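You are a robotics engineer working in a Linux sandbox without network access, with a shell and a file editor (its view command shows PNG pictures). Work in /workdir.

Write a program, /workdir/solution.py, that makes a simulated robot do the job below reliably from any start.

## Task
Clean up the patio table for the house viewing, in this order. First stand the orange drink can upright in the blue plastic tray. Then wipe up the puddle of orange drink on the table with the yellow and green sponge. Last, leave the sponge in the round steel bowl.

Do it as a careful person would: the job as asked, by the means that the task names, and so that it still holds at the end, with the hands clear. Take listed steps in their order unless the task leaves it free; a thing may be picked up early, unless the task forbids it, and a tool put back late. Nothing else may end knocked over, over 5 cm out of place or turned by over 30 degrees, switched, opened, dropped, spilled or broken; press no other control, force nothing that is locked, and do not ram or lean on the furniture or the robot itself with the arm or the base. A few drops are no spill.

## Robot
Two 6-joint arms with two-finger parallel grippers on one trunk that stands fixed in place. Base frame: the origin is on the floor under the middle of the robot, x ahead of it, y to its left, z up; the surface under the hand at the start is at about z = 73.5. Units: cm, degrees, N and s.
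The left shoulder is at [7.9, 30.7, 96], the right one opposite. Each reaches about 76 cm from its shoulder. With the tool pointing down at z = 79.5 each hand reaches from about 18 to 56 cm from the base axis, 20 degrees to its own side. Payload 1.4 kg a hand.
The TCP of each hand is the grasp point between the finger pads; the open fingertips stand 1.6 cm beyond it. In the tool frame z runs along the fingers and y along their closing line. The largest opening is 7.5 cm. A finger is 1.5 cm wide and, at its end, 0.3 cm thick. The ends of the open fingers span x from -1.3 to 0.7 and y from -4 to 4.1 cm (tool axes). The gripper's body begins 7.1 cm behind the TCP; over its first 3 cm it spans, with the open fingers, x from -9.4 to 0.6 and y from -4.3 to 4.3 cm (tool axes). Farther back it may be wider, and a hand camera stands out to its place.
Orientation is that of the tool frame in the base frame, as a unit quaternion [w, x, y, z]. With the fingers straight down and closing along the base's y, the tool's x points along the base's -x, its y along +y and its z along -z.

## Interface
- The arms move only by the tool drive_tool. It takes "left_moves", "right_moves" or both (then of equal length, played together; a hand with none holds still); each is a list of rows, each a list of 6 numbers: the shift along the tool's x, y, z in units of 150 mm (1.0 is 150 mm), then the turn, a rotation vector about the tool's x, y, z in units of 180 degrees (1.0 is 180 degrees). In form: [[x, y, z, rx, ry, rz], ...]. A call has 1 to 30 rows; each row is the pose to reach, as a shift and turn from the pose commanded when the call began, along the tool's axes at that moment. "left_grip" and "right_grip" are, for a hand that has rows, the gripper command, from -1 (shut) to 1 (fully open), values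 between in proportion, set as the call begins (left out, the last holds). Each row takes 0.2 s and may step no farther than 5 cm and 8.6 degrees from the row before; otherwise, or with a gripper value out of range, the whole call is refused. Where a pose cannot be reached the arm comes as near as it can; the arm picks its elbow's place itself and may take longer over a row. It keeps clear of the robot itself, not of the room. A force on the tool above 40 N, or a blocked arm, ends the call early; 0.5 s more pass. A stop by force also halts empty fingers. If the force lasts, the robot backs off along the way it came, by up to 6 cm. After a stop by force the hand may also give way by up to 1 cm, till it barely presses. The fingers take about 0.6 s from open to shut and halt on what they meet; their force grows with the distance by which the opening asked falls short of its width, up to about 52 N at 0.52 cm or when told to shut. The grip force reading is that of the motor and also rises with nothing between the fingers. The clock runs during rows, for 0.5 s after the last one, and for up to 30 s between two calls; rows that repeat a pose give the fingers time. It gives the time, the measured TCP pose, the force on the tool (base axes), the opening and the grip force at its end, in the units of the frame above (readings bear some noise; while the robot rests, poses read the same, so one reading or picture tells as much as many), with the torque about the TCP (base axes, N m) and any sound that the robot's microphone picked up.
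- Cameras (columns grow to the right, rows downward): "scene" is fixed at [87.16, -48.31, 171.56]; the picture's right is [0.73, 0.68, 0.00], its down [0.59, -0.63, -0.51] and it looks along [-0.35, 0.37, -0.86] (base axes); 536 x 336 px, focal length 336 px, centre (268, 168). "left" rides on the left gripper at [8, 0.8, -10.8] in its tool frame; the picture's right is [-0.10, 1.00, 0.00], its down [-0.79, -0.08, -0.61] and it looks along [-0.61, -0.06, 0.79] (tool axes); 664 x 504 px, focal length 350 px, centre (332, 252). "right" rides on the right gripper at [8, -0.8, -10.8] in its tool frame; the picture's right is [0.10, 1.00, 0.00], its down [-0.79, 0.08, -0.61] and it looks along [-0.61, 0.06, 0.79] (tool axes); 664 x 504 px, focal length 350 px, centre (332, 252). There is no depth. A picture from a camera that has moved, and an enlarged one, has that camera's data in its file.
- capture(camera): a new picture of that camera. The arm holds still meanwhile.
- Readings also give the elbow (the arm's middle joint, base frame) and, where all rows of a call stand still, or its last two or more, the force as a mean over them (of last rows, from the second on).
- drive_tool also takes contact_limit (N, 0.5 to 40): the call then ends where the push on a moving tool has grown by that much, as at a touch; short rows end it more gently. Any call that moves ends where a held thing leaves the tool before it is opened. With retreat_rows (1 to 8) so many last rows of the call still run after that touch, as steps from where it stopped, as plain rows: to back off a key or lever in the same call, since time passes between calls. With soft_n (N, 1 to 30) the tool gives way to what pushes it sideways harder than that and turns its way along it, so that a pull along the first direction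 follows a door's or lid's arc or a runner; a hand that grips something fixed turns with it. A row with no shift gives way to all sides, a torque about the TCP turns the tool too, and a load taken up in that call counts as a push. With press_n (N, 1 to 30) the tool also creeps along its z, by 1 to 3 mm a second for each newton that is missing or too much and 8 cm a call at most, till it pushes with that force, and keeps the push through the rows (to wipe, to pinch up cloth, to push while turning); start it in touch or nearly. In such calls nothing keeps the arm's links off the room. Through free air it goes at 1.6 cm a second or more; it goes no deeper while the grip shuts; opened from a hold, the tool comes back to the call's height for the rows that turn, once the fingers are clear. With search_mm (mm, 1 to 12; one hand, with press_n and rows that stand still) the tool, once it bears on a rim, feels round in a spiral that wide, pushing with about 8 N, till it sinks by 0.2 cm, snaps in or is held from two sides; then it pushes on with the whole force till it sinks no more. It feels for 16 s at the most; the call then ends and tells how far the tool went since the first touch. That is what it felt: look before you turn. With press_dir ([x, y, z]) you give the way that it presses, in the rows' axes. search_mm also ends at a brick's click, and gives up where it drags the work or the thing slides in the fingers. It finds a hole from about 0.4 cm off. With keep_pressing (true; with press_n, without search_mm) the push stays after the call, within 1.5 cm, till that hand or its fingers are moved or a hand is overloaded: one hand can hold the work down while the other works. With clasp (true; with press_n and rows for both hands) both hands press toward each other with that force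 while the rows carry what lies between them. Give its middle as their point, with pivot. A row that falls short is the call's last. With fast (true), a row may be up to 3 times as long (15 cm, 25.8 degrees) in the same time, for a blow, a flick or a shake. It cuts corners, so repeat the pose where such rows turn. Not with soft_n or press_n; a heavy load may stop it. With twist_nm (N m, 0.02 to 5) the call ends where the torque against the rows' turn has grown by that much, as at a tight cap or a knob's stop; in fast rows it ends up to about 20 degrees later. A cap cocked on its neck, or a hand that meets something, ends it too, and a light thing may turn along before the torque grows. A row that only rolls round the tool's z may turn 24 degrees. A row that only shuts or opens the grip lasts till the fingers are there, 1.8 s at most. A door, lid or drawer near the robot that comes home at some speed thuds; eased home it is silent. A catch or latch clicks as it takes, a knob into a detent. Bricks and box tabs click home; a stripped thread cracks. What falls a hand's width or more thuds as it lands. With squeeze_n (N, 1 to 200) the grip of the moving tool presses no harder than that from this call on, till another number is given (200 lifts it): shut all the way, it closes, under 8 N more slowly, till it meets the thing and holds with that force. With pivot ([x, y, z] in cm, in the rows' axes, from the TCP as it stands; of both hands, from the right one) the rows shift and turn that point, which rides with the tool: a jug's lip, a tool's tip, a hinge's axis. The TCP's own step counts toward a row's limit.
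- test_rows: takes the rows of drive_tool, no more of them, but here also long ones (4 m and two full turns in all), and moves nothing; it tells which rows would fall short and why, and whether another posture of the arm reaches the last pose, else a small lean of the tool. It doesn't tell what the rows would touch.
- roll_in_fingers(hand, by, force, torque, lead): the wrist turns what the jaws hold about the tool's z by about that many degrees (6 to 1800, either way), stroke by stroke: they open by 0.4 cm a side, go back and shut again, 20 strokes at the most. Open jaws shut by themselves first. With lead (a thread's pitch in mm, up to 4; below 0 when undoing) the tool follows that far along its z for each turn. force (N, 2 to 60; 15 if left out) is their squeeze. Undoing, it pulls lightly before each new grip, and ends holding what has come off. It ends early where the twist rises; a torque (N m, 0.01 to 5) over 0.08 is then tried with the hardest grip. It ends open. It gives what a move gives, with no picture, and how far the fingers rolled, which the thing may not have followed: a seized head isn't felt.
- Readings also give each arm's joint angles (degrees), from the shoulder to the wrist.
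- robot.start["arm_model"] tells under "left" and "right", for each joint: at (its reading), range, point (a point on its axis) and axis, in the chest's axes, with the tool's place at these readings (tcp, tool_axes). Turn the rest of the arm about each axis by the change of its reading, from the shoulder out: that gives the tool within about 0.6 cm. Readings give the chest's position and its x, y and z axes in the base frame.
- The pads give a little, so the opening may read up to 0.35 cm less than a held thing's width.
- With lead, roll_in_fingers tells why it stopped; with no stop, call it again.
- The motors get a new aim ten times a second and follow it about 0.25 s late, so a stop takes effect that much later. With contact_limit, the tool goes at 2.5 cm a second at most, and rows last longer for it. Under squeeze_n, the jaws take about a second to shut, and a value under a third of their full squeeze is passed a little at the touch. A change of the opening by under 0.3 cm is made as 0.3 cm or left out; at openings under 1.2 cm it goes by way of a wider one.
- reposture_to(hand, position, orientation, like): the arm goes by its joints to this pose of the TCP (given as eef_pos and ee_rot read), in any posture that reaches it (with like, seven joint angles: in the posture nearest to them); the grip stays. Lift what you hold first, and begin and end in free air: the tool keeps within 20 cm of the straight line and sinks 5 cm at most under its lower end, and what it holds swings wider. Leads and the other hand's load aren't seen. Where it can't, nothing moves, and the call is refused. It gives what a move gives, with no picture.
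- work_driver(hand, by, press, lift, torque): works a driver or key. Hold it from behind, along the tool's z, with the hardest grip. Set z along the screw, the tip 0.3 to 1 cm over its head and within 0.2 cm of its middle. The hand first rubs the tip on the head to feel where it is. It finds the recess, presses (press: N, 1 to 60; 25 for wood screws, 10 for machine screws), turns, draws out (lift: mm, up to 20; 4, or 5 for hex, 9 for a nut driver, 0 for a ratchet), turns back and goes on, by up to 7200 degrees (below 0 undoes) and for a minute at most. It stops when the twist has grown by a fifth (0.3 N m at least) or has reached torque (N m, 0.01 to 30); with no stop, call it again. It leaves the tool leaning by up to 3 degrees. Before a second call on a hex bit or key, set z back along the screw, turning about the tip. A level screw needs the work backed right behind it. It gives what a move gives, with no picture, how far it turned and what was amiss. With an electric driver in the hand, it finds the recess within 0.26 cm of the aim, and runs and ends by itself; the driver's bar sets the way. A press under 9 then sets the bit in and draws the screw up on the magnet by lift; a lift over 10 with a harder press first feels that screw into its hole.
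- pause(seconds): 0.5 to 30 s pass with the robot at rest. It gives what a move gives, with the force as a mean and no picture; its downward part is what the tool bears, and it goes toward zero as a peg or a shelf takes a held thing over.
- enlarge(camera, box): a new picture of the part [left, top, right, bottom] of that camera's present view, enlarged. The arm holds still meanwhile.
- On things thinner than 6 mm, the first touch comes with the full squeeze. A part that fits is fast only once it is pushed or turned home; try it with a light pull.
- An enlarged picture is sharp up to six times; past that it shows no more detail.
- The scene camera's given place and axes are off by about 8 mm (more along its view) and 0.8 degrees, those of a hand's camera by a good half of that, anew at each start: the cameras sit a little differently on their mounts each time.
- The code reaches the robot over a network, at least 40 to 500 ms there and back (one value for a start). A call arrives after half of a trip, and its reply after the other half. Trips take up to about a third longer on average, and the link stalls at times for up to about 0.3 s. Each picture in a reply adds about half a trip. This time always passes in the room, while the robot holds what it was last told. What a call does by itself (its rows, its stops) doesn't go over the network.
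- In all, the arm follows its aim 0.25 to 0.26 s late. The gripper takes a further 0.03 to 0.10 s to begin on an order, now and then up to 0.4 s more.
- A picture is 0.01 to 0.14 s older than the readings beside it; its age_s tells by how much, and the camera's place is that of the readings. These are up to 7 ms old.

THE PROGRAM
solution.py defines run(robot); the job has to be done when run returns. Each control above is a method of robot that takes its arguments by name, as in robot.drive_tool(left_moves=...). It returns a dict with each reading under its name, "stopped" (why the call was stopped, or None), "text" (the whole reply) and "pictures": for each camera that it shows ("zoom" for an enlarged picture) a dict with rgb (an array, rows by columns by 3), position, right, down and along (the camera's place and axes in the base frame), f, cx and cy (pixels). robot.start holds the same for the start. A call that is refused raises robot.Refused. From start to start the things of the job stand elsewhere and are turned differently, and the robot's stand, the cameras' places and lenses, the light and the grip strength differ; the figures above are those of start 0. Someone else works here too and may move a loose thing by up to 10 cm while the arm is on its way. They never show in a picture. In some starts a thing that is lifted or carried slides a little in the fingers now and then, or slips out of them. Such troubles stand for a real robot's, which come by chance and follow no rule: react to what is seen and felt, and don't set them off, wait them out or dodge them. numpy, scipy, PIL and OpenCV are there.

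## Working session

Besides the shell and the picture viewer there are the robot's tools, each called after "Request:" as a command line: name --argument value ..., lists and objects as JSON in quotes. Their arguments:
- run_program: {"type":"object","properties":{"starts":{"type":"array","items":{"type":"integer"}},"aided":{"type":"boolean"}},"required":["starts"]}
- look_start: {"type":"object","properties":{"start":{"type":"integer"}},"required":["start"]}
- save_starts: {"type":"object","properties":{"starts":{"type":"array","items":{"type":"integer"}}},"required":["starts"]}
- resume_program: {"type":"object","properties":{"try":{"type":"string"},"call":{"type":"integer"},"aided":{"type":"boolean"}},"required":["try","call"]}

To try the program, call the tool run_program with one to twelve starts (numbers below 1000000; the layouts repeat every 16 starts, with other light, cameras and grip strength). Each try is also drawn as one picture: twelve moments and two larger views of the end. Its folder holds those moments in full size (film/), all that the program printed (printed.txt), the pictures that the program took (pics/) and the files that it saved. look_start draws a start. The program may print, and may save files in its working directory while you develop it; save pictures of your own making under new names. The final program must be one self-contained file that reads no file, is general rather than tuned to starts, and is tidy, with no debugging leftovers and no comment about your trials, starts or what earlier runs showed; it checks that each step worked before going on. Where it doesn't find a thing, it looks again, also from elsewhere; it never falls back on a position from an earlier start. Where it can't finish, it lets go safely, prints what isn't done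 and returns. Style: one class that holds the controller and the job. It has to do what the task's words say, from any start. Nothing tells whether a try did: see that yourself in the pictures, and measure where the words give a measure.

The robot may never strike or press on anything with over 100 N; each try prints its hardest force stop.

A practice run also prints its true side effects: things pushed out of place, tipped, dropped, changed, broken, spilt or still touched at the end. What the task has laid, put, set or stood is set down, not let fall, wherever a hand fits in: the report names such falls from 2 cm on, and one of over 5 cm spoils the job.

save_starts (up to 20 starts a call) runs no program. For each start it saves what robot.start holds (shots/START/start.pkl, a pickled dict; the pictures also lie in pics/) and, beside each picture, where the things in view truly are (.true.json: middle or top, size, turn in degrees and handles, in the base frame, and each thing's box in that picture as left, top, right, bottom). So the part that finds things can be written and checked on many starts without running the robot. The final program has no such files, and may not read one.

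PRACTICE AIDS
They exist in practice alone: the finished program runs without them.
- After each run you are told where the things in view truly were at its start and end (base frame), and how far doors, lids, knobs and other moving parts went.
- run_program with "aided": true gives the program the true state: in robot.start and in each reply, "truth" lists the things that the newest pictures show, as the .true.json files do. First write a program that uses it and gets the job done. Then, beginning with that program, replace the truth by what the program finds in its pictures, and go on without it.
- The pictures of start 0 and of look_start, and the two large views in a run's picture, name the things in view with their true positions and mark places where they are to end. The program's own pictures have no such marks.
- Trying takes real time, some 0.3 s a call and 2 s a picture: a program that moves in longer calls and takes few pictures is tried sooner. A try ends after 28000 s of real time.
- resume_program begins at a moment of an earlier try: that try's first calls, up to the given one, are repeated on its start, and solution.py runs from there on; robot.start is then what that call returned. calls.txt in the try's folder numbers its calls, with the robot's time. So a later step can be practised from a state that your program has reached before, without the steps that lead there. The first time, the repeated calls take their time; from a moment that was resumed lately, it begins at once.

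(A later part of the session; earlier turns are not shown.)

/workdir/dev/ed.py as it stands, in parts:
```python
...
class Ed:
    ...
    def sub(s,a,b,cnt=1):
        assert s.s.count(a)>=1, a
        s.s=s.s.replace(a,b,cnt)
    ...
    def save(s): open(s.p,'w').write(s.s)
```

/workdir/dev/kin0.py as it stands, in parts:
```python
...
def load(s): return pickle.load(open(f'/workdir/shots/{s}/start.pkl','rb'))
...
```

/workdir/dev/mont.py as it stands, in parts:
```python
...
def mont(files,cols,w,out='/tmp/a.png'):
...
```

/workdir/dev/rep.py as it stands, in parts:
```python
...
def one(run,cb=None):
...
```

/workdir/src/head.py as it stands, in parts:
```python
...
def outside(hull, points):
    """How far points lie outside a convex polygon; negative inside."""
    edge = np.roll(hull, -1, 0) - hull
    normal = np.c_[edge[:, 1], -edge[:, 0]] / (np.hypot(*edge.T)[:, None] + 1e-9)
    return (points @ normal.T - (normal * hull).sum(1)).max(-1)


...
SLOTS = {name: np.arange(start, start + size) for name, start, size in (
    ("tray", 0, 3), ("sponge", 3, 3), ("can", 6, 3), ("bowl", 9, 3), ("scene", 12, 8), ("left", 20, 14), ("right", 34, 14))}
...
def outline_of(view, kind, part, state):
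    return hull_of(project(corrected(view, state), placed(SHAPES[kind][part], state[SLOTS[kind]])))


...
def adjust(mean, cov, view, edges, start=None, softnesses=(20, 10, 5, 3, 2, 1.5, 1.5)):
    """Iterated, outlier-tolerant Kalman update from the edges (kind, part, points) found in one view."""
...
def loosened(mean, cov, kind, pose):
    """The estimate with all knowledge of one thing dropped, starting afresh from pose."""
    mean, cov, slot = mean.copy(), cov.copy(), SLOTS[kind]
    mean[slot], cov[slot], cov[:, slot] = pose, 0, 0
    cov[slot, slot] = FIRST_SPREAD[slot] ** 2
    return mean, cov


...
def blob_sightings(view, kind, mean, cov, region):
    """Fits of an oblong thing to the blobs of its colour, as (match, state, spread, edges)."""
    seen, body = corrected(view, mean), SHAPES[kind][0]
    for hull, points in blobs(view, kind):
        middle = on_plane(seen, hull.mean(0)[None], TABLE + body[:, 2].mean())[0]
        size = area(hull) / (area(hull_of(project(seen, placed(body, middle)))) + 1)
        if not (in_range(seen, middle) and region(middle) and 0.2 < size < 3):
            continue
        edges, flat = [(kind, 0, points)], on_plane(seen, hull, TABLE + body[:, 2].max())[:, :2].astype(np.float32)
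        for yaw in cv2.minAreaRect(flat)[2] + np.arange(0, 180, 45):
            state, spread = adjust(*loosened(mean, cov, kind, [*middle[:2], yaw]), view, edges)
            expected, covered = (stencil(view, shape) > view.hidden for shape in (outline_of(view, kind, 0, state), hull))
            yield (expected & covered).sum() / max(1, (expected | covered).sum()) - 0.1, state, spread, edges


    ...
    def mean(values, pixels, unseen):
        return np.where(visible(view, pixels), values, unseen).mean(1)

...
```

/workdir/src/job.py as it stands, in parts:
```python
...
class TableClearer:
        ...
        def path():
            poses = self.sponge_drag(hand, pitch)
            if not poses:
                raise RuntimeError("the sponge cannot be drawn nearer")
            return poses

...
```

```bash
cd /workdir; sed -n 370,730p src/job.py
```

```text
            grasp = (pitch - 40) / 12 < best[0] and self.can_grasp(hand, pitch)
            landing = grasp and self.can_landing(hand, pitch, grasp[1][2] - TABLE)
            if landing:
                best = min(best, ((pitch - 40) / 12 + grasp[0] / 25 + landing[0], hand, pitch))
        if best[1] is None:
            raise RuntimeError("no arm reaches both the can and the tray")
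        return best[1:]

    def pick_can(self):
        hand, pitch = self.plan_can()
        self.rest(OTHER[hand], 10, 20, 28)
        before = self.place("can").copy()
        self.travel(hand, *self.vantage(hand, "can", 30, 8, 17))
        if "can" not in self.look(hand).found:
            raise RuntimeError("the can is not where it was")
        chosen, pitch = self.plan_can()
        if chosen != hand and np.linalg.norm((self.place("can") - before)[:2]) > 3:
            raise RuntimeError("the can has been moved")

        def grasp(back):
            found = self.can_grasp(hand, pitch)
            if not found:
                raise RuntimeError("the can has no room round it")
            return found[1] - back * found[2][:, 2], found[2]

        self.close_in(hand, "can", lambda: grasp(6.5))
        self.slide(hand, *grasp(5))
        self.settle(hand)
        self.slide(hand, *grasp(0), pace=1.0)
        self.settle(hand, 0.6)
        self.take(hand, "can", 35, (5.7, 7.0), pitch=pitch)
        tcp, rot = self.aimed(hand)
        self.slide(hand, tcp + CARRY_HEIGHT * UP, rot, pace=0.6)
        return hand

    def check_from_afar(self, hand, kind):
        """See with the other cameras whether a thing is still where it was."""
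        return any(kind in self.look(camera, [kind]).found for camera in ("scene", OTHER[hand]))

    def stand_can_in_tray(self):
        hand = self.holder("can")
        if not hand:
            self.require("tray", "can")
            if self.can_is_in_tray():
                return
            hand = self.pick_can()
        held = self.arms[hand].held
        for _ in range(3):
            expected, landing = self.place("tray").copy(), self.can_landing(hand, held.pitch, held.height)
            if not landing:
                raise RuntimeError("the tray is out of reach")
            self.travel(hand, landing[1] + CARRY_HEIGHT * UP, landing[2], pace=1.3, hover=True)
            self.check_from_afar(hand, "tray")
            if np.linalg.norm((self.place("tray") - expected) * [1, 1, 0.1]) < 1.5:
                break
        if self.set_down(hand, *landing[1:]) > 3.5:
            raise RuntimeError("the can came down on the tray's rim")
        self.let_go(hand)
        tcp, rot = self.aimed(hand)
        self.state, self.cov = loosened(self.state, self.cov, "can", [*tcp[:2], 0])
        self.cov[SLOTS["can"], SLOTS["can"]] = 1.0
        self.known.add("can")
        self.slide(hand, tcp - 7 * rot[:, 2] + UP, rot)
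        self.travel(hand, *self.vantage(hand, "can", 30, 10, 20))
        if "can" not in self.look(hand).found:
            self.rest(hand)
            self.find("can")
        if not self.can_is_in_tray():
            raise RuntimeError("the can does not stand in the tray")

    def can_is_in_tray(self):
        return outside(hull_of(placed(slab(18, 12, 1, 0), self.place("tray"))[:, :2]), self.place("can")[:2]) < 0

    # ------------------------------------------------------------ the sponge

    @staticmethod
    def sponge_height(pitch):
        return 1.1 + 1.6 * math.cos(math.radians(pitch))

    def sponge_grasp(self, hand, pitch, pose):
        """The grasp across the sponge's width at this pitch, as (tcp, axes), or None."""
        tcp, obstacles = placed(self.sponge_height(pitch) * UP, pose), self.obstacles(but=["sponge"])
        radial = bearing(hand, tcp)
        swerve = (pose[2] - radial + 90) % 180 - 90
        for yaw in (radial + swerve, radial + swerve - math.copysign(180, swerve)):
            rot = tool_axes(yaw, pitch)
            if all(self.fits(hand, tcp - back * rot[:, 2], rot, obstacles) for back in (0, 9)):
                return tcp, rot
        return None

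    def sponge_drag(self, hand, pitch):
        """The shortest pull with the fingertips that brings the sponge within grasp, as a list of poses, or None."""
        pose, obstacles = self.place("sponge"), self.obstacles(but=["sponge"])
        radial, sides = bearing(hand, pose), np.array([heading(pose[2]), heading(pose[2] + 90)])

        def touching(point):
            for roll, lean in itertools.product((0, 45, -45, 80, -80), range(20, 75, 5)):
                rot = tool_axes(radial, lean, roll)
                tcp = point - rot @ [0.6, 0, 1.8]
                if self.fits(hand, tcp, rot, obstacles, margin=1.2) and self.intrusion(tcp - 2 * UP, rot, obstacles, margin=0) <= 0:
                    return tcp, rot
            return None

        for length, swerve in itertools.product(range(6, 31, 3), SWERVES):
            way = -heading(radial + swerve)
            swept = np.vstack([placed(SHAPES["sponge"][0][:20], pose + share * length * way) for share in np.linspace(0.2, 1, 6)])
            if any(outside(footprint, swept[:, :2]).min() < 1 for footprint, _ in obstacles):
                continue
            if all(self.sponge_grasp(hand, pitch, pose + (length - short) * way) for short in (0, 2.5)):
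                behind_middle = placed(3.0 * UP, pose) - 1.3 * (sides @ way) @ sides
                path = [touching(behind_middle + gone * way) for gone in range(0, length + 1, 3)]
                if all(path) and all(np.linalg.norm(turn_between(a[1], b[1])) < 25 for a, b in zip(path, path[1:])):
                    return path
        return None

    def strokes(self, hand, pitch, spots):
        """Overlapping sideways strokes over the spots, as (share covered, axes, ends of each stroke)."""
        obstacles, height = self.obstacles(but=["sponge"]), self.sponge_height(pitch)
        sponge = SimpleNamespace(points=(SHAPES["sponge"][0] - height * UP) @ tool_axes(0, pitch))
        best = (0, None, [])
        for swerve in SWERVES:
            yaw = bearing(hand, spots.mean(0)) + swerve
            forward, sideways, rot = heading(yaw), heading(yaw + 90), tool_axes(yaw, pitch)
            u, v = spots @ forward, spots @ sideways
            spare = max(0, np.ptp(u) - 5)
            covered, ends = np.zeros(len(spots), bool), []
            for lane in (u.min() + u.max()) / 2 + np.linspace(-spare / 2, spare / 2, 1 + math.ceil(spare / 4)):
                under = abs(u - lane) < 4
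                if not under.any():
                    continue
                marks = np.arange(v[under].min() - 2, v[under].max() + 2.5)
                stops = [lane * forward + mark * sideways + (TABLE + height) * UP for mark in marks]
                free = [self.fits(hand, stop, rot, obstacles, held=sponge, margin=0.8) for stop in stops]
                run = max((list(group) for ok, group in itertools.groupby(range(len(free)), free.__getitem__) if ok), key=len, default=[])
                if len(run) >= 3:
                    covered |= under & (v > marks[run[0]] - 2) & (v < marks[run[-1]] + 2)
                    ends.append((stops[run[0]], stops[run[-1]]))
            if covered.mean() > best[0]:
                best = covered.mean(), rot, ends
            if covered.all():
                break
        return best

    def bowl_landing(self, hand, pitch):
        """The pose that lays the sponge, held at this pitch, in the bowl, as (tilt, tcp, axes), or None."""
        middle, others, everything = placed(np.zeros(3), self.place("bowl")), self.obstacles(["bowl", "sponge"]), self.obstacles(["sponge"])
        for tilt, short, swerve in itertools.product((0, -8, 8, -16, 16, 24, 32), (0, 1), SWERVES):
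            yaw = bearing(hand, middle) + swerve
            height = BOWL_FLOOR + self.sponge_height(pitch) + 4 * abs(math.sin(math.radians(tilt)))
            tcp, rot = middle - short * heading(yaw) + height * UP, tool_axes(yaw, pitch + tilt)
            clear = self.fits(hand, tcp, rot, others) and self.intrusion(tcp, rot, everything, margin=0.5, fingers=False) <= 0
            if clear and self.reaches(hand, tcp + 8 * UP, rot):
                return abs(tilt), tcp, rot
        return None

    def plan_sponge(self, spots):
        """The hand and the pitch that serve best for taking the sponge, wiping the spots and reaching the bowl."""
        best = (math.inf, None, None)
        for pitch, hand in itertools.product(range(10, 55, 5), HANDS):
            cost = pitch / 20
            if cost < best[0]:
                landing = self.bowl_landing(hand, pitch)
                cost += landing[0] / 16 if landing else 6
            if cost < best[0] and not self.sponge_grasp(hand, pitch, self.place("sponge")):
                drag = self.sponge_drag(hand, pitch)
                cost += 1.5 + len(drag) / 5 if drag else math.inf
            if cost < best[0] and spots is not None:
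                cost += 40 * (1 - self.strokes(hand, pitch, spots)[0])
            if cost < best[0]:
                best = cost, hand, pitch
        if best[1] is None:
            raise RuntimeError("no arm reaches the sponge")
        return best[1:]

    def drag_sponge(self, hand, pitch):
        """Press on the sponge behind its middle, where it doesn't tip, and draw it nearer."""
        def path():
            poses = self.sponge_drag(hand, pitch)
            if not poses:
                raise RuntimeError("the sponge cannot be drawn nearer")
            return poses

        self.close_in(hand, "sponge", lambda: (path()[0][0] - 7 * path()[0][1][:, 2] + UP, path()[0][1]))
        (start, rot), *onward = path()
        way = (onward[-1][0] - start) * [1, 1, 0] / np.linalg.norm(onward[-1][0] - start)
        self.set_fingers(hand, 2.5)
        self.slide(hand, start + 2 * UP, rot)
        self.settle(hand)
        self.slide(hand, start - 0.4 * UP, rot, pace=0.6, push=-DRAGGING_FORCE * UP)
        for tcp, rot in onward:
            self.slide(hand, tcp - 0.4 * UP, rot, pace=1.0, push=DRAGGING_FORCE * (0.6 * way - UP))
            if self.tool(hand)[0][2] < tcp[2] - 1.5:
                break
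        self.state[SLOTS["sponge"][:2]] += (self.tool(hand)[0] - start)[:2]
        self.cov[SLOTS["sponge"], SLOTS["sponge"]] += np.array([4, 4, 30]) ** 2
        self.slide(hand, tcp + 4 * UP, rot)
        self.set_fingers(hand, 7.5)

    def pick_sponge(self, spots):
        self.require("sponge", "bowl")
        hand, pitch = self.plan_sponge(spots)
        self.rest(OTHER[hand], 10, 20, 28)
        for _ in range(4):
            self.travel(hand, *self.vantage(hand, "sponge", 15, 8, 18))
            view = self.look(hand)
            if "sponge" not in view.found:
                raise RuntimeError("the sponge is not where it was")
            if self.sponge_grasp(hand, pitch, self.place("sponge")):
                break
            self.drag_sponge(hand, pitch)

        def grasp(back):
            found = self.sponge_grasp(hand, pitch, self.place("sponge"))
            if not found:
                raise RuntimeError("the sponge is out of reach")
            return found[0] - back * found[1][:, 2], found[1]

        self.close_in(hand, "sponge", lambda: grasp(9))
        self.slide(hand, *grasp(4.5))
        self.settle(hand)
        self.slide(hand, *grasp(0), pace=1.0)
        self.settle(hand)
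        self.take(hand, "sponge", 8, (3.0, 6.6), pitch=pitch)
        tcp, rot = self.aimed(hand)
        self.slide(hand, tcp + 3 * UP, rot)
        return hand

    def wipe(self, hand, spots):
        _, rot, strokes = self.strokes(hand, self.arms[hand].held.pitch, spots)
        if not strokes:
            raise RuntimeError("the puddle is out of reach")
        self.travel(hand, strokes[0][0] + 3 * UP, rot)
        self.settle(hand, 0.6)
        self.slide(hand, strokes[0][0], rot, pace=1.0)
        at = strokes[0][0]
        for stop in [stop for first, last in strokes for stop in (first, last, first)]:
            way = (stop - at) / max(np.linalg.norm(stop - at), 1)
            self.slide(hand, stop - 0.4 * UP, rot, push=WIPING_FORCE * (0.5 * way - UP))
            at = stop
        self.slide(hand, at + 4 * UP, rot)

    def remains(self, hand):
        """The wet spots left where the puddle was, as the cameras see them with the wiping hand drawn back."""
        middle, outline = self.puddle.mean(0), hull_of(self.puddle[:, :2])
        self.rest(hand, -10, self.arms[hand].held.pitch, 30)
        spots, unseen = [], self.puddle
        for count, camera in enumerate(self.overviews()):
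            view = self.look(camera, ["tray", "bowl"], middle + ring(16, 0) if camera == "scene" else None)
            patches, shown = self.wet_spots(view, middle, 16)
            spots += [patch for patch in patches if outside(outline, patch[:, :2]).min() < 4]
            if len(shown) and len(unseen):
                unseen = unseen[cKDTree(shown).query(unseen)[0] > 0.5]
            if count >= 1 and len(unseen) < 0.02 * len(self.puddle):
                break
        return np.vstack(spots) if spots else None

    def wipe_puddle(self):
        if self.puddle is None:
            self.survey()
        if self.puddle is None:
            raise RuntimeError("cannot find the puddle")
        spots = self.puddle
        hand = self.holder("sponge") or self.pick_sponge(spots)
        for _ in range(4):
            self.wipe(hand, spots)
            spots = self.remains(hand)
            if spots is None:
                return
        raise RuntimeError("some of the puddle is left")

    def leave_sponge_in_bowl(self):
        hand = self.holder("sponge") or self.pick_sponge(None)
        held = self.arms[hand].held
        self.require("bowl")
        for _ in range(3):
            expected, landing = self.place("bowl").copy(), self.bowl_landing(hand, held.pitch)
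            if not landing:
                raise RuntimeError("the bowl is out of reach")
            self.travel(hand, landing[1] + 8 * UP, landing[2], pace=2.5)
            self.settle(hand, 0.5)
            self.check_from_afar(hand, "bowl")
            if np.linalg.norm((self.place("bowl") - expected)[:2]) < 1.2:
                break
        if self.set_down(hand, *landing[1:]) > 2.5:
            raise RuntimeError("the sponge came down on the bowl's rim")
        self.let_go(hand)
        tcp, rot = self.aimed(hand)
        self.slide(hand, tcp - 2 * rot[:, 2] + 6 * UP, rot)
        self.travel(hand, *self.vantage(hand, "bowl", 5, 4, 22))
        view = corrected(self.look(hand, ["bowl"]), self.state)
        spots = on_plane(view, np.argwhere(colour_mask(view, "sponge", True))[:, ::-1] + 0.5, TABLE + BOWL_FLOOR + 3)
        away = np.linalg.norm(spots[:, :2] - self.place("bowl")[:2], axis=1)
        if (away < 7).sum() * (np.linalg.norm(view.origin - tcp) / view.f) ** 2 < 15:
            raise RuntimeError("the sponge is not in the bowl")

    # ------------------------------------------------------------ the whole

    def holder(self, kind):
        return next((hand for hand, arm in self.arms.items() if arm.held and arm.held.kind == kind), None)

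    def require(self, *kinds):
        if not self.known >= set(kinds):
            self.find(*(set(kinds) - self.known))

    def recover(self):
        """After a mishap: back off, keeping what is still held, and look at the table again."""
        for hand, arm in self.arms.items():
            if not (arm.held and self.gripping(hand)):
                if arm.held or self.reading[hand + "_grip_width"] < 7.3:
                    self.let_go(hand)
            tcp, rot = self.aimed(hand)
            if tcp[2] < TABLE + 16:
                self.slide(hand, tcp + (7 * UP if arm.held else 2 * UP - 7 * rot[:, 2]), rot)
            if not arm.held:
                self.rest(hand)
        for camera in itertools.islice(self.overviews(), 3):
            self.look(camera)

    def attempt(self, action):
        try:
            action()
            return True
        except (RuntimeError, self.robot.Refused) as mishap:
            print(f"{action.__name__.replace('_', ' ')}: {mishap}")
            return False

    def put_back(self):
        """Set down whatever is still held where it was taken from."""
        for hand, arm in self.arms.items():
            if arm.held:
                tcp, rot = arm.held.origin
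                self.travel(hand, tcp + 4 * UP, rot, pace=2.2)
                self.set_down(hand, tcp, rot)
                self.let_go(hand)
                self.slide(hand, tcp - 7 * rot[:, 2] + UP, rot)

    def withdraw(self):
        for hand in HANDS:
            self.rest(hand)

    def run(self):
        self.attempt(self.survey)
        steps = [self.stand_can_in_tray, self.wipe_puddle, self.leave_sponge_in_bowl]
        while steps:
            for _ in range(5):
                if self.attempt(steps[0]):
                    break
                self.attempt(self.recover)
            else:
                print("Not done: " + ", ".join(step.__name__.replace("_", " ") for step in steps) + ".")
                self.attempt(self.put_back)
                break
            steps.pop(0)
        self.attempt(self.withdraw)


def run(robot):
    TableClearer(robot).run()
```

```bash
cd /workdir; cat dev/debug.py dev/rv.py dev/rep.py dev/plan.py dev/sh.py dev/ed.py dev/o.sh dev/m.sh dev/build.sh
```

```text
# ======== development wrapper ========
import sys, pickle, time, traceback
np.set_printoptions(precision=1, suppress=True, linewidth=220)
_NAMES = {'drink can': 'can', 'blue plastic tray': 'tray', 'sponge': 'sponge', 'dog bowl': 'bowl'}
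class _Spy:
    def __init__(s, r): s.r = r; s.start = r.start; s.Refused = r.Refused; s.log = [('start', {}, r.start)]; s.truth = {}; s.n = 0; s.upd(r.start)
    def upd(s, o):
        for t in o.get('truth', []):
            k = _NAMES.get(t['name'])
            if k:
                yaw = t.get('yaw', 0)
                if 'corners' in t:
                    c = np.array(t['corners'])[:, :2]; a, b = c[1] - c[0], c[2] - c[1]; d = a if np.linalg.norm(a) > np.linalg.norm(b) else b; yaw = np.degrees(np.arctan2(d[1], d[0]))
                new = np.array([*t['centre'][:2], yaw, t['centre'][2], t.get('tilt', 0)])
                s.truth[k] = new
    def __getattr__(s, name):
        def f(**k):
            s.n += 1; o = getattr(s.r, name)(**k); s.upd(o)
            s.log.append((name, k, {a: b for a, b in o.items() if a != 'pictures'}))
            for c, p in o.get('pictures', {}).items(): s.last_pic = p
            ex = [l for l in o['text'].split('\n') if name not in ('capture', 'enlarge') and not l.startswith(('t:', 'left_', 'right_', 'chest', 'left joints', 'right joints'))]
            if ex: print('      !!', s.n, ex)
            return o
        return f
class _Dbg(TableClearer):
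    def send(s, hand, poses, **k):
        try: super().send(hand, poses, **k)
        finally:
            o = s.reading; a = s.arms[hand]; m = s.measured(hand); g = arm_pose(hand, a.aim)
            who = '/'.join(f.name for f in traceback.extract_stack()[-6:-1] if f.name not in ('follow', 'send', 'attempt', 'run', '<lambda>'))[-48:]
            tr = s.robot.truth.get(a.held.kind) if a.held else s.robot.truth.get('sponge') if 'drag' in who else None
            print(f'{s.robot.n:3d} t{o["t"]:.0f} {hand[0]} {who}', 'at', s.tool(hand)[0], 'err', m[0] - g[0], 'dq', joints(hand, *m) - a.aim, 'g', o[hand + '_grip_width'], o[hand + '_grasp_force'], 'Fz', o[hand + '_ft_force'][2], *(('held', tr[[0, 1, 3]] - s.tool(hand)[0], tr[4]) if tr is not None else ()))
    def look(s, camera, *a, **k):
        before = (s.state.copy(), s.cov.copy(), set(s.known)); t = time.process_time()
        v = super().look(camera, *a, **k)
        print(f'{s.robot.n:3d} LOOK {camera} {time.process_time()-t:.1f}s', *[f'{k}:{s.place(k)}' + (f'e{(s.place(k) - s.robot.truth[k][:3])[:2]}' if k in s.robot.truth else '') for k in sorted(v.found)], 'cam', s.state[SLOTS[camera]])
        best = {}
        for n in v.notes:
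            k = n.split()[0]; sc = float(n.split('sc')[1].split()[0])
            if k not in best or sc > best[k][0]: best[k] = sc, n
        print('        ', ' | '.join(b[1] for b in best.values()))
        im = np.ascontiguousarray(np.asarray(s.robot.last_pic['rgb'])).copy(); raw = cv2.imencode('.png', im)[1]
        im[(cv2.morphologyEx(v.hidden, cv2.MORPH_GRADIENT, np.ones((2, 2))) > 0)] = (255, 0, 0)
        for k in s.known:
            for part in range(len(SHAPES[k])): cv2.polylines(im, [np.clip(outline_of(v, k, part, s.state), -9999, 9999).astype(np.int32)], True, (0, 255, 0) if k in v.found else (255, 0, 255), 1)
        cv2.imwrite(f'v{s.robot.n:03d}_{camera}.jpg', im[..., ::-1])
        s.views.append(dict(n=s.robot.n, raw=raw, before=before, after=(s.state.copy(), set(s.known)), truth=dict(s.robot.truth), hidden=cv2.imencode('.png', v.hidden)[1], puddle=s.puddle, meta={a: b for a, b in vars(v).items() if a not in ('hsv', 'log', 'hidden', 'orange', 'paint')}))
        return v
    def wet_spots(s, view, middle, reach):
        r = super().wet_spots(view, middle, reach); print('      WET', [(round(len(p) / 16, 1), p.mean(0)[:2]) for p in r[0]][:8]); return r
def _wrap(name):
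    def f(s, *a, **k):
        t = time.process_time(); r = getattr(TableClearer, name)(s, *a, **k); print('   PLAN', name, r, f'{time.process_time()-t:.1f}s'); return r
    setattr(_Dbg, name, f)
for _n in ('plan_can', 'plan_sponge', 'set_down'): _wrap(_n)
def run(robot):
    out = sys.stdout; sys.stdout = open('out.txt', 'w', buffering=1); spy = _Spy(robot); job = _Dbg(spy); job.views = []
    try:
        if MODE == 'sponge': job.survey(); job.attempt(lambda: job.pick_sponge(job.puddle))
        elif MODE == 'can': job.wipe_puddle = job.leave_sponge_in_bowl = lambda: None; job.run()
        else: job.run()
    except Exception: traceback.print_exc(file=sys.stdout)
    finally:
        pickle.dump(dict(log=spy.log[1:], views=job.views), open('log.pkl', 'wb')); sys.stdout.close(); sys.stdout = out
        print(''.join(l for l in open('out.txt') if l[0] not in ' 0123456789')[-500:], end='')
import sys,pickle,glob,time;sys.path.insert(0,'/workdir/dev')
from prog import *
import prog
np.set_printoptions(precision=1,suppress=True,linewidth=200)
def views(run):
    return pickle.load(open(f'/workdir/runs/{run}/log.pkl','rb'))['views']
def mk(r):
    rgb=cv2.imdecode(r['raw'],1);m=r['meta']
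    v=make_view(dict(rgb=rgb,position=m['origin'],right=m['axes'][0],down=m['axes'][1],along=m['axes'][2],f=m['f'],cx=m['centre'][0],cy=m['centre'][1]),m['camera'])
    v.hidden=cv2.imdecode(r['hidden'],0);v.pivot,v.frame=m['pivot'],m['frame'];v.notes=[];v.rgb=rgb;return v
def runs(*pats): return [p.split('/')[-2] for pat in pats for p in sorted(glob.glob(f'/workdir/runs/{pat}/log.pkl'))]
# replay logged views through the present filter: rep.py [-v] patterns
from rv import *
from multiprocessing import Pool
from kin0 import load
Z={'can':79.3,'tray':76.2,'bowl':76.2,'sponge':75.1}
START=load(0)
class R(TableClearer):
    def view(s,camera,around=None):
        v=mk(s.rec)
        if camera in HANDS: s.drift(v)
        return v
def one(run,cb=None):
    j=R(SimpleNamespace(start=START));rows=[];prev=None
    for r in views(run):
        j.rec=r;T=r['truth'];cam=r['meta']['camera']
        for k in POSTURES:
            sl=SLOTS[k]
            if k not in r['before'][2]: j.known.pop(k,None)
            elif prev is not None and np.linalg.norm((r['before'][0]-prev)[sl][:2])>1:
                j.state,j.cov=loosened(j.state,j.cov,k,r['before'][0][sl]);j.cov[sl,sl]=[2,2,100];j.known[k]=k
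        prev=r['after'][0];held=[k for k in POSTURES if k not in r['after'][1] and r['n']>12]
        was=set(j.known);before=j.state.copy(),j.cov.copy();t=time.process_time()
        v=j.look(cam,[k for k in POSTURES if k not in held]);dt=time.process_time()-t
        for k in POSTURES:
            if k not in T or k in held: continue
            normal=T[k][4]<5 and -.4<T[k][3]-Z[k]<.5;s=j.state.copy();s[SLOTS[k]]=T[k][:3]
            o=outline_of(v,k,0,s);P=placed(4*UP,T[k]);cv=corrected(v,s);d=np.linalg.norm(cv.origin-P)
            shown=(stencil(v,o)>v.hidden).sum()/(area(o)+1)*((P-cv.origin)@cv.axes[2]>3)*in_range(cv,P)
            notes=[n for n in v.notes if n.split()[0].endswith(k)];best=max(notes,key=lambda n:float(n.split('sc')[1].split()[0]),default='')
            rows.append(dict(run=run,n=r['n'],cam=cam,k=k,found=k in v.found,shown=shown,d=d,err=(j.place(k)-T[k][:3])[:2],normal=normal,note=best,known=k in was,dt=dt,odd=j.known.get(k,k)!=k))
        if cb: cb(j,r,v,before)
    return rows
if __name__=='__main__':
    cv2.setNumThreads(1);pats=[a for a in sys.argv[1:] if a[0]!='-']
    with Pool(2) as p: rows=sum(p.map(one,runs(*pats),1),[])
    pickle.dump(rows,open('/tmp/rows.pkl','wb'))
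    for k in POSTURES:
        for name,f in (('scene',lambda r:r['cam']=='scene'),('far',lambda r:r['cam']!='scene' and r['d']>24),('near',lambda r:r['cam']!='scene' and r['d']<=24)):
            a=[r for r in rows if r['k']==k and f(r) and r['normal'] and r['shown']>.6];g=[r for r in a if r['found']]
            if g:
                e=np.array([r['err'] for r in g]);st=[float(r['note'].split('st')[1].split()[0]) for r in g];sc=[float(r['note'].split('sc')[1].split()[0]) for r in g]
                print(f'{k:6s} {name:5s} {len(g)}/{len(a)} err mean',e.mean(0).round(2).tolist(),'p50,90,100',np.percentile(np.hypot(*e.T),[50,90,100]),'strain',np.percentile(st,[50,90,100]),'score',np.percentile(sc,[5,50]).round(2).tolist())
    print('odd',sum(r['found'] and r['odd'] for r in rows if not r['normal']),'of',sum(r['shown']>.6 for r in rows if not r['normal']))
    print('time',np.percentile([r['dt'] for r in rows],[50,100]))
    bad=[r for r in rows if (r['found'] and (np.hypot(*r['err'])>2.5 and r['n']>8 or r['odd']==r['normal'])) or (not r['found'] and r['normal'] and r['shown']>.6 and r['d']<36)]
    for r in bad[:(60 if '-v' in sys.argv else 14)]: print('FALSE' if r['found'] else 'miss',r['run'],r['n'],r['cam'],r['k'],f"d{r['d']:.0f} sh{r['shown']:.1f}",r['err'],r['note'])
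    print(len(bad),'bad')
import sys,time,json,glob;sys.path[:0]=['/workdir/dev']
from prog import *
from kin0 import load
np.set_printoptions(precision=1,suppress=True,linewidth=200)
NAMES={'drink can':'can','blue plastic tray':'tray','sponge':'sponge','dog bowl':'bowl'}
def layout(s):
    out={}
    for q in (s%16,s%16+16):
        for f in glob.glob(f'/workdir/shots/{q}/pics/*.true.json'):
            for t in json.load(open(f))['things']:
                k=NAMES.get(t['name'],t['name']);yaw=t.get('yaw',0)
                if 'corners' in t:
                    c=np.array(t['corners'])[:,:2];a,b=c[1]-c[0],c[2]-c[1];d=a if np.linalg.norm(a)>np.linalg.norm(b) else b;yaw=np.degrees(np.arctan2(d[1],d[0]))
                out[k]=np.array([*t['centre'][:2],yaw])
    return out
def job_for(s):
    d=load(s);j=TableClearer(SimpleNamespace(start=d,capture=lambda camera:d));return j
if __name__=='__main__':
  for s in range(16):
    for q in (s+16,s):
        j=job_for(q);v=j.look('scene');L=layout(s)
        for k in SHAPES: j.state[SLOTS[k]]=L[k];j.known.add(k)
        j.note_puddle(v)
        if j.puddle is not None: break
    t=time.time()
    try:
        h,p=j.plan_can();g=j.can_grasp(h,p);l=j.can_landing(h,p,g[1][2]-TABLE);a=f'can {h} p{p} sw{g[0]} land {l[0]:.1f}';j.state[SLOTS['can']][:2]=l[1][:2];j.state[6:8]=l[1][:2]
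    except RuntimeError as e: a=str(e)
    t1=time.time()
    if j.puddle is None: print(s,a,'no puddle');continue
    try:
        h,p=j.plan_sponge(j.puddle);st=j.strokes(h,p,j.puddle);d=None if j.sponge_grasp(h,p,L['sponge']) else j.sponge_drag(h,p);bl=j.bowl_landing(h,p)
        b=f'sponge {h} p{p} cover {st[0]:.2f} n{len(st[2])} drag {d and (d[-1][0]-d[0][0])[:2]} {d and joints(h,*d[0]).round()} {d and joints(h,*d[-1]).round()[4:]} tilt {bl and bl[0]}'
    except RuntimeError as e: b=str(e)
    sh=L.get('salt shaker');print(s,a,f'{t1-t:.1f}s |',b,f'{time.time()-t1:.1f}s','pud',j.puddle.mean(0)[:2],len(j.puddle)//16,'shaker',sh is not None and [int(np.hypot(*(sh-L[k])[:2])) for k in ('tray','sponge','can')])
# sh.py run:n ... -> replayed overlays (green found / magenta predicted / cyan truth)
from rep import *
from mont import mont
ims=[];ALL=True
for a in sys.argv[1:]:
    run,ns=a.split(':');ns=[int(n) for n in ns.split(',')]
    class Stop(Exception): pass
    def cb(j,r,v,before):
        if r['n'] in ns:
            im=v.rgb.copy()
            for k in (j.known if not ALL else ['can']):
                for part in range(len(SHAPES[k])): cv2.polylines(im,[np.clip(outline_of(v,k,part,j.state),-9999,9999).astype(np.int32)],True,(0,255,0) if k in v.found else (255,0,255),1)
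            for k in ('can',):
                if k in r['truth']:
                    s=before[0].copy();s[SLOTS[k]]=r['truth'][k][:3];cv2.polylines(im,[np.clip(outline_of(v,k,0,s),-9999,9999).astype(np.int32)],True,(0,255,255),1)
            ims.append(im);print(run,r['n'],j.state[SLOTS[v.camera]][6:],*[n for n in v.notes if n.startswith('can')],sep='\n   ')
        if r['n']>=max(ns): raise Stop
    try: one(run,cb)
    except Stop: pass
mont(ims,3,420)
import re
class Ed:
    def __init__(s,p): s.p=p; s.s=open(p).read()
    def sub(s,a,b,cnt=1):
        assert s.s.count(a)>=1, a
        s.s=s.s.replace(a,b,cnt)
    def _find(s,name):
        m=re.search(r'^    (@staticmethod\n    )?def '+name+r'\(self.*?(?=^    def \w+\(self|^    @static|^    # ---|^def |\Z)',s.s,re.S|re.M) or re.search(r'^    @staticmethod\n    def '+name+r'\(.*?(?=^    def \w+\(self|^    @static|^    # ---|^def |\Z)',s.s,re.S|re.M); assert m,name
        return m
    def func(s,name,new):
        m=s._find(name); s.s=s.s[:m.start()]+(new.strip('\n')+'\n\n' if new else '')+s.s[m.end():]
    def after(s,name,new):
        m=s._find(name); s.s=s.s[:m.end()]+new.strip('\n')+'\n\n'+s.s[m.end():]
    def top(s,name,new):
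        m=re.search(r'^def '+name+r'\(.*?(?=^def |^# |^[A-Za-z]|\Z)',s.s,re.S|re.M); assert m,name
        s.s=s.s[:m.start()]+(new.strip('\n')+'\n\n\n' if new else '')+s.s[m.end():]
    def save(s): open(s.p,'w').write(s.s)
#!/bin/bash
# usage: o.sh run from to  -> compact log lines between call numbers
awk -v a=${2:-0} -v b=${3:-9999} '{ if ($1 ~ /^[0-9]+$/) n=$1; if (n>=a && n<=b) print }' runs/$1/out.txt | grep -v '^         [a-z]* m' | sed -E 's/ dq \[[^]]*\]//; s/ Fz [-0-9.]+//; s/ +/ /g; s/\[ /[/g; s/ \]/]/g; s/array//g; s/(stand_can_in_tray|wipe_puddle|leave_sponge_in_bowl)\///' | cut -c1-${W:-200}
#!/bin/bash
# usage: m.sh run [before] -> lines before each mishap
dev/o.sh $1 | grep -v -E 'WET|PLAN|^ *$' | sed -E 's/ cam \[.*//; s/(pick_can|pick_sponge)\///; s/(bowl|sponge|tray):\[[^]]*\](e\[[^]]*\])? ?//g' | grep -B${2:-5} -E '^[a-zA-Z<]' | cut -c1-${W:-150}
#!/bin/bash
cd /workdir
if [ "$1" = debug ]; then cat src/head.py src/job.py dev/debug.py > solution.py; echo "MODE = '$2'" >> solution.py; else cat src/head.py src/job.py | grep -v '# DEBUG' > solution.py; fi
cat src/head.py src/job.py > dev/prog.py
python -c "import ast;ast.parse(open('solution.py').read())"
```

```bash
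cd /workdir; dev/build.sh debug; nproc; cd dev; export OMP_NUM_THREADS=1; cat > /tmp/d1.py <<'E'
import sys; sys.path.insert(0,'/workdir/dev')
from rep import *
def cb(j,r,v,before):
    if r['n']<=12:
        print(r['n'],v.camera,'truth',{k:r['truth'][k][:3] for k in ('tray',) if k in r['truth']},'before',before[0][:3],np.sqrt(np.diag(before[1]))[:3],'after',j.state[:3]); print(*[n for n in v.notes if n.startswith('tray')],sep='\n')
one('015_start0',cb)
E
python /tmp/d1.py
```

```text
2
5 scene truth {'tray': array([  80.5,  -25. , -132. ])} before [0. 0. 0.] [15. 15. 40.] after [ 81.12 -24.16  48.7 ]
tray m0.87 a0.94 st1.5 sh1.03 mv1 sc1.09 [ 80.2 -24.3  48.7]
tray m0.66 a0.13 st0.2 sh1.03 mv1 sc0.56 [ 80.8 -23.3  73.3]
tray m0.51 a0.21 st0.2 sh1.03 mv1 sc0.45 [ 79.  -21.5 141. ]
tray m0.66 a0.13 st0.2 sh1.02 mv1 sc0.56 [ 80.2 -24.  202.7]
tray m0.87 a0.95 st0.2 sh1.02 mv1 sc1.10 [ 80.6 -24.1  48.7]
tray m0.66 a0.15 st0.0 sh1.02 mv1 sc0.57 [ 80.7 -24.   73.9]
tray m0.51 a0.21 st0.2 sh1.03 mv1 sc0.45 [ 77.6 -22.9 140.7]
tray m0.64 a0.16 st0.1 sh1.02 mv1 sc0.56 [ 79.9 -24.2 201.5]
7 left truth {'tray': array([  80.5,  -25. , -132. ])} before [ 81.12 -24.16  48.7 ] [1.1  1.1  1.07] after [ 91.22 -24.59 141.98]
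tray m0.76 a0.37 st0.2 sh0.45 mv1 sc0.75 [ 81.9 -22.6  24.8]
tray m0.44 a0.65 st0.0 sh0.91 mv0 sc0.70 [ 86.8 -15.3  56.5]
tray m0.88 a0.98 st0.5 sh0.77 mv1 sc1.12 [ 94.8 -26.7 144.6]
tray m0.80 a0.72 st1.2 sh0.83 mv1 sc0.93 [ 95.8 -25.9 159.5]
tray m0.76 a0.34 st0.2 sh0.46 mv0 sc0.90 [ 84.1 -24.5  28.8]
tray m0.45 a0.66 st0.0 sh0.91 mv0 sc0.71 [ 89.  -16.6  55.8]
tray m0.89 a0.98 st0.6 sh0.78 mv1 sc1.12 [ 96.9 -28.1 144. ]
tray m0.79 a0.55 st1.3 sh0.82 mv1 sc0.85 [ 98.7 -26.5 161.7]
9 right truth {'tray': array([  80.5,  -25. , -132. ])} before [ 91.22 -24.59 141.98] [0.86 0.84 1.5 ] after [ 91.42 -25.71 144.09]
tray m0.87 a0.97 st0.3 sh0.63 mv1 sc1.11 [ 79.5 -23.8  51.2]
tray m0.88 a0.93 st3.5 sh0.84 mv0 sc1.22 [ 88.1 -29.6 146.5]
tray m0.88 a0.93 st3.5 sh0.84 mv0 sc1.22 [ 88.2 -29.2 147. ]
tray m0.87 a0.97 st0.3 sh0.63 mv1 sc1.10 [ 79.4 -24.  230.7]
tray m-0.10 a0.07 st0.2 sh0.65 mv1 sc-0.22 [ 62.5 -39.6  61. ]
tray m0.88 a0.95 st4.4 sh0.81 mv1 sc1.07 [ 88.7 -30.2 148.3]
tray m0.88 a0.95 st4.4 sh0.81 mv0 sc1.22 [ 88.8 -29.7 149.4]
tray m0.86 a0.93 st0.3 sh0.61 mv1 sc1.08 [ 79.8 -24.5 232.7]
12 right truth {'tray': array([  80.5,  -25. , -132. ])} before [ 91.42 -25.71 144.09] [0.66 0.73 1.15] after [ 91.64 -25.45 144.02]
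```

```bash
cd /workdir; ls runs/015_start0/*.jpg | head; cat dev/mont.py; cd dev; python - <<'E'
from mont import mont
import cv2
ims=[cv2.imread(f'/workdir/runs/015_start0/{n}')[...,::-1].copy() for n in ('v005_scene.jpg','v007_left.jpg','v009_right.jpg')]
mont(ims,3,420)
E
```

```text
runs/015_start0/v005_scene.jpg
runs/015_start0/v007_left.jpg
runs/015_start0/v009_right.jpg
runs/015_start0/v012_right.jpg
runs/015_start0/v014_right.jpg
runs/015_start0/v022_scene.jpg
runs/015_start0/v030_right.jpg
import sys
from PIL import Image, ImageDraw
def mont(files,cols,w,out='/tmp/a.png'):
    ims=[Image.open(f).convert('RGB') if isinstance(f,str) else Image.fromarray(f) for f in files]
    h=max(int(w*i.height/i.width) for i in ims)
    W=Image.new('RGB',(w*cols,h*((len(ims)+cols-1)//cols)))
    for k,im in enumerate(ims):
        im=im.resize((w,int(w*im.height/im.width)),Image.LANCZOS)
        if isinstance(files[k],str): ImageDraw.Draw(im).text((3,3),files[k].split('/')[-1],fill=(255,0,255))
        W.paste(im,((k%cols)*w,(k//cols)*h))
    W.save(out)
if __name__=='__main__': mont(sys.argv[3:],int(sys.argv[1]),int(sys.argv[2]))
```

View /tmp/a.png

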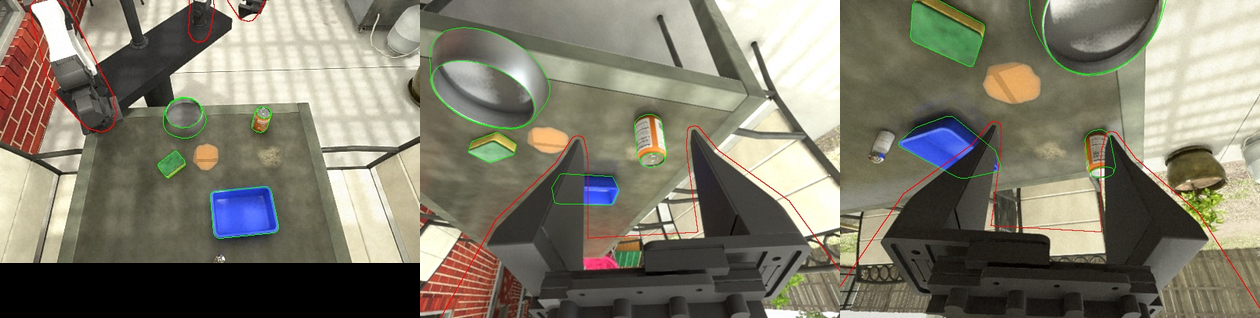

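```bash
cd /workdir; python - <<'E'
import sys; sys.path.insert(0,'dev')
from ed import Ed
e=Ed('src/head.py')
e.sub('''        for yaw in cv2.minAreaRect(flat)[2] + np.arange(0, 180, 45):
            state, spread = adjust(*loosened(mean, cov, kind, [*middle[:2], yaw]), view, edges)
''','''        starts = [[*middle[:2], yaw] for yaw in cv2.minAreaRect(flat)[2] + np.arange(0, 180, 45)]
        if outside(outline_of(view, kind, 0, mean), hull.mean(0)) < 0:
            starts.append(mean[SLOTS[kind]])
        for start in starts:
            state, spread = adjust(*loosened(mean, cov, kind, start), view, edges)
''')
e.save()
E
dev/build.sh debug; cd dev; export OMP_NUM_THREADS=1; time python rep.py '01[23456]_*'
```

```text
tray   scene 59/60 err mean [0.2, 0.38] p50,90,100 [0.83 1.82 3.82] strain [0.1 0.4 1.5] score [1.1, 1.24]
tray   far   89/91 err mean [0.14, 0.23] p50,90,100 [0.81 1.5  2.27] strain [0.3  1.12 3.2 ] score [1.13, 1.26]
sponge scene 48/53 err mean [0.22, 0.57] p50,90,100 [1.04 2.13 4.67] strain [0.1 0.6 0.7] score [0.94, 1.1]
sponge far   90/92 err mean [-0.09, 0.51] p50,90,100 [0.95 1.66 2.47] strain [0.3  1.81 6.  ] score [1.11, 1.22]
sponge near  9/9 err mean [-0.34, 0.15] p50,90,100 [0.84 1.53 1.56] strain [0.4 0.9 1.3] score [1.05, 1.24]
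can    scene 35/37 err mean [0.44, 0.29] p50,90,100 [0.71 2.45 3.75] strain [0.1 0.9 1.3] score [0.95, 1.02]
can    far   110/111 err mean [0.35, 0.25] p50,90,100 [0.67 1.74 2.72] strain [0.4 1.7 3.8] score [1.04, 1.23]
can    near  28/28 err mean [0.2, 0.22] p50,90,100 [0.65 1.27 1.69] strain [0.3 1.  1.6] score [1.02, 1.2]
bowl   scene 55/58 err mean [0.35, 0.29] p50,90,100 [0.72 2.02 3.86] strain [0.1  0.86 1.7 ] score [0.98, 1.2]
bowl   far   71/75 err mean [0.39, 0.3] p50,90,100 [0.68 1.5  3.08] strain [0.6 2.6 8.1] score [1.08, 1.27]
odd 5 of 30
time [0.61 1.49]
FALSE 013_start1 29 left can d31 sh1.0 [ 2.65 -0.62] can m0.87 a0.88 st0.6 sh1.02 mv0 sc1.22 [ 75.9  12.4 -12.9]
FALSE 013_start15 42 left bowl d31 sh0.6 [3.   0.72] bowl m0.75 a0.92 st2.2 sh0.88 mv0 sc1.10 [46.4  1.9  9.4]
miss 013_start3 69 right bowl d31 sh0.9 [-0.19  0.56] bowl m0.52 a0.75 st4.7 sh0.91 mv0 sc0.78 [ 35.6 -11.1 -18. ]
miss 015_start11 17 left tray d32 sh0.9 [0.52 0.07] 
miss 015_start4 47 left tray d35 sh0.8 [-0.47  0.14] tray m0.25 a0.86 st0.3 sh0.72 mv0 sc0.59 [77.9  6.5 17.6]
5 bad
real	1m22.112s
user	2m40.854s
sys	0m0.834s
```

```bash
cd /workdir/dev; python - <<'E'
import pickle,numpy as np
np.set_printoptions(precision=1,suppress=True,linewidth=200)
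rows=pickle.load(open('/tmp/rows.pkl','rb'))
for r in rows:
    if not r['normal'] and r['shown']>.6: print(r['run'],r['n'],r['cam'],r['k'],int(r['found']),f"d{r['d']:.0f} sh{r['shown']:.1f}",r['err'],r['note'])
E
```

```text
012_start0 26 scene can 1 d107 sh1.1 [0.2 0.7] fallen_can m0.82 a0.97 st0.0 sh1.07 mv1 sc1.00 [ 80.9   3.2 373.6]
012_start0 28 left can 0 d69 sh1.1 [0.2 0.7] can m0.28 a0.67 st0.0 sh1.04 mv1 sc0.40 [ 78.4   5.8 361.4]
012_start0 30 right can 0 d70 sh1.0 [0.2 0.7] can m0.41 a0.70 st0.6 sh1.04 mv1 sc0.54 [ 72.9  -1.1 394.3]
012_start0 33 scene can 1 d107 sh1.1 [0.1 0.6] fallen_can m0.83 a0.97 st0.0 sh1.08 mv0 sc1.22 [ 80.7   3.  555.6]
012_start0 35 left can 0 d69 sh1.0 [0.1 0.6] can m0.27 a0.64 st0.2 sh1.03 mv1 sc0.38 [ 78.3   5.9 552.9]
012_start0 37 right can 0 d70 sh1.0 [0.  0.6] can m0.44 a0.76 st0.1 sh1.04 mv1 sc0.59 [ 72.3  -1.3 570.8]
012_start0 40 scene can 1 d107 sh1.1 [0.2 0.7] fallen_can m0.80 a0.97 st0.0 sh1.07 mv0 sc1.19 [ 80.9   3.1 373. ]
012_start0 42 left can 0 d69 sh1.0 [0.1 0.7] can m0.21 a0.81 st0.1 sh1.04 mv1 sc0.38 [ 83.1   4.2 354.2]
012_start0 44 right can 0 d70 sh1.0 [0.1 0.6] can m0.42 a0.74 st0.1 sh1.05 mv1 sc0.57 [ 73.1  -1.1 376.7]
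012_start0 47 scene can 1 d107 sh1.1 [0.1 0.6] fallen_can m0.83 a0.98 st0.0 sh1.06 mv0 sc1.22 [ 80.7   3.  555.2]
012_start0 49 left can 0 d69 sh1.0 [0.1 0.6] can m0.22 a0.71 st0.0 sh1.04 mv1 sc0.35 [ 80.5   4.6 546.9]
012_start0 51 right can 0 d70 sh1.0 [0.1 0.6] can m0.45 a0.72 st0.0 sh1.03 mv1 sc0.59 [ 72.8  -1.  544.4]
012_start0 54 scene can 1 d107 sh1.1 [0.2 0.7] fallen_can m0.81 a0.97 st0.0 sh1.07 mv0 sc1.20 [ 80.9   3.1 373.3]
012_start0 56 left can 0 d69 sh1.0 [0.2 0.7] can m0.40 a0.76 st0.2 sh1.03 mv1 sc0.56 [ 72.5   7.3 376. ]
012_start0 58 right can 0 d70 sh1.0 [0.2 0.7] can m0.44 a0.72 st0.0 sh1.04 mv1 sc0.58 [ 72.4  -1.1 328.4]
013_start15 42 left sponge 0 d41 sh1.0 [-18.3   2.7] 
013_start15 45 scene sponge 0 d99 sh1.1 [-18.3   2.7] sponge m0.17 a0.33 st0.0 sh1.07 mv0 sc0.30 [51.3 15.2 76.1]
013_start15 47 left sponge 0 d55 sh1.0 [-18.3   2.7] 
013_start15 52 left sponge 0 d42 sh1.0 [-18.3   2.7] 
013_start15 55 scene sponge 0 d99 sh1.0 [-18.3   2.7] sponge m0.17 a0.59 st0.0 sh1.04 mv0 sc0.40 [51.8 14.9 39.3]
013_start15 57 left sponge 0 d56 sh1.0 [-18.3   2.7] 
013_start15 62 left sponge 0 d42 sh1.0 [-18.3   2.7] 
013_start15 65 scene sponge 0 d99 sh1.0 [-18.3   2.7] sponge m0.17 a0.33 st0.0 sh1.04 mv0 sc0.31 [51.5 15.1 77.1]
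013_start15 67 left sponge 0 d56 sh1.0 [-18.3   2.7] 
013_start15 72 left sponge 0 d42 sh1.0 [-18.3   2.7] 
013_start15 75 scene sponge 0 d99 sh1.0 [-18.3   2.7] sponge m0.16 a0.41 st0.0 sh1.05 mv0 sc0.33 [ 55.7  18.  216.1]
013_start15 77 left sponge 0 d56 sh1.0 [-18.3   2.7] 
013_start15 82 left sponge 0 d42 sh1.0 [-18.3   2.7] 
013_start15 85 scene sponge 0 d99 sh1.0 [-18.3   2.7] sponge m0.17 a0.55 st0.0 sh1.05 mv0 sc0.39 [51.8 14.9 40. ]
013_start15 87 left sponge 0 d56 sh1.0 [-18.3   2.7] 
```

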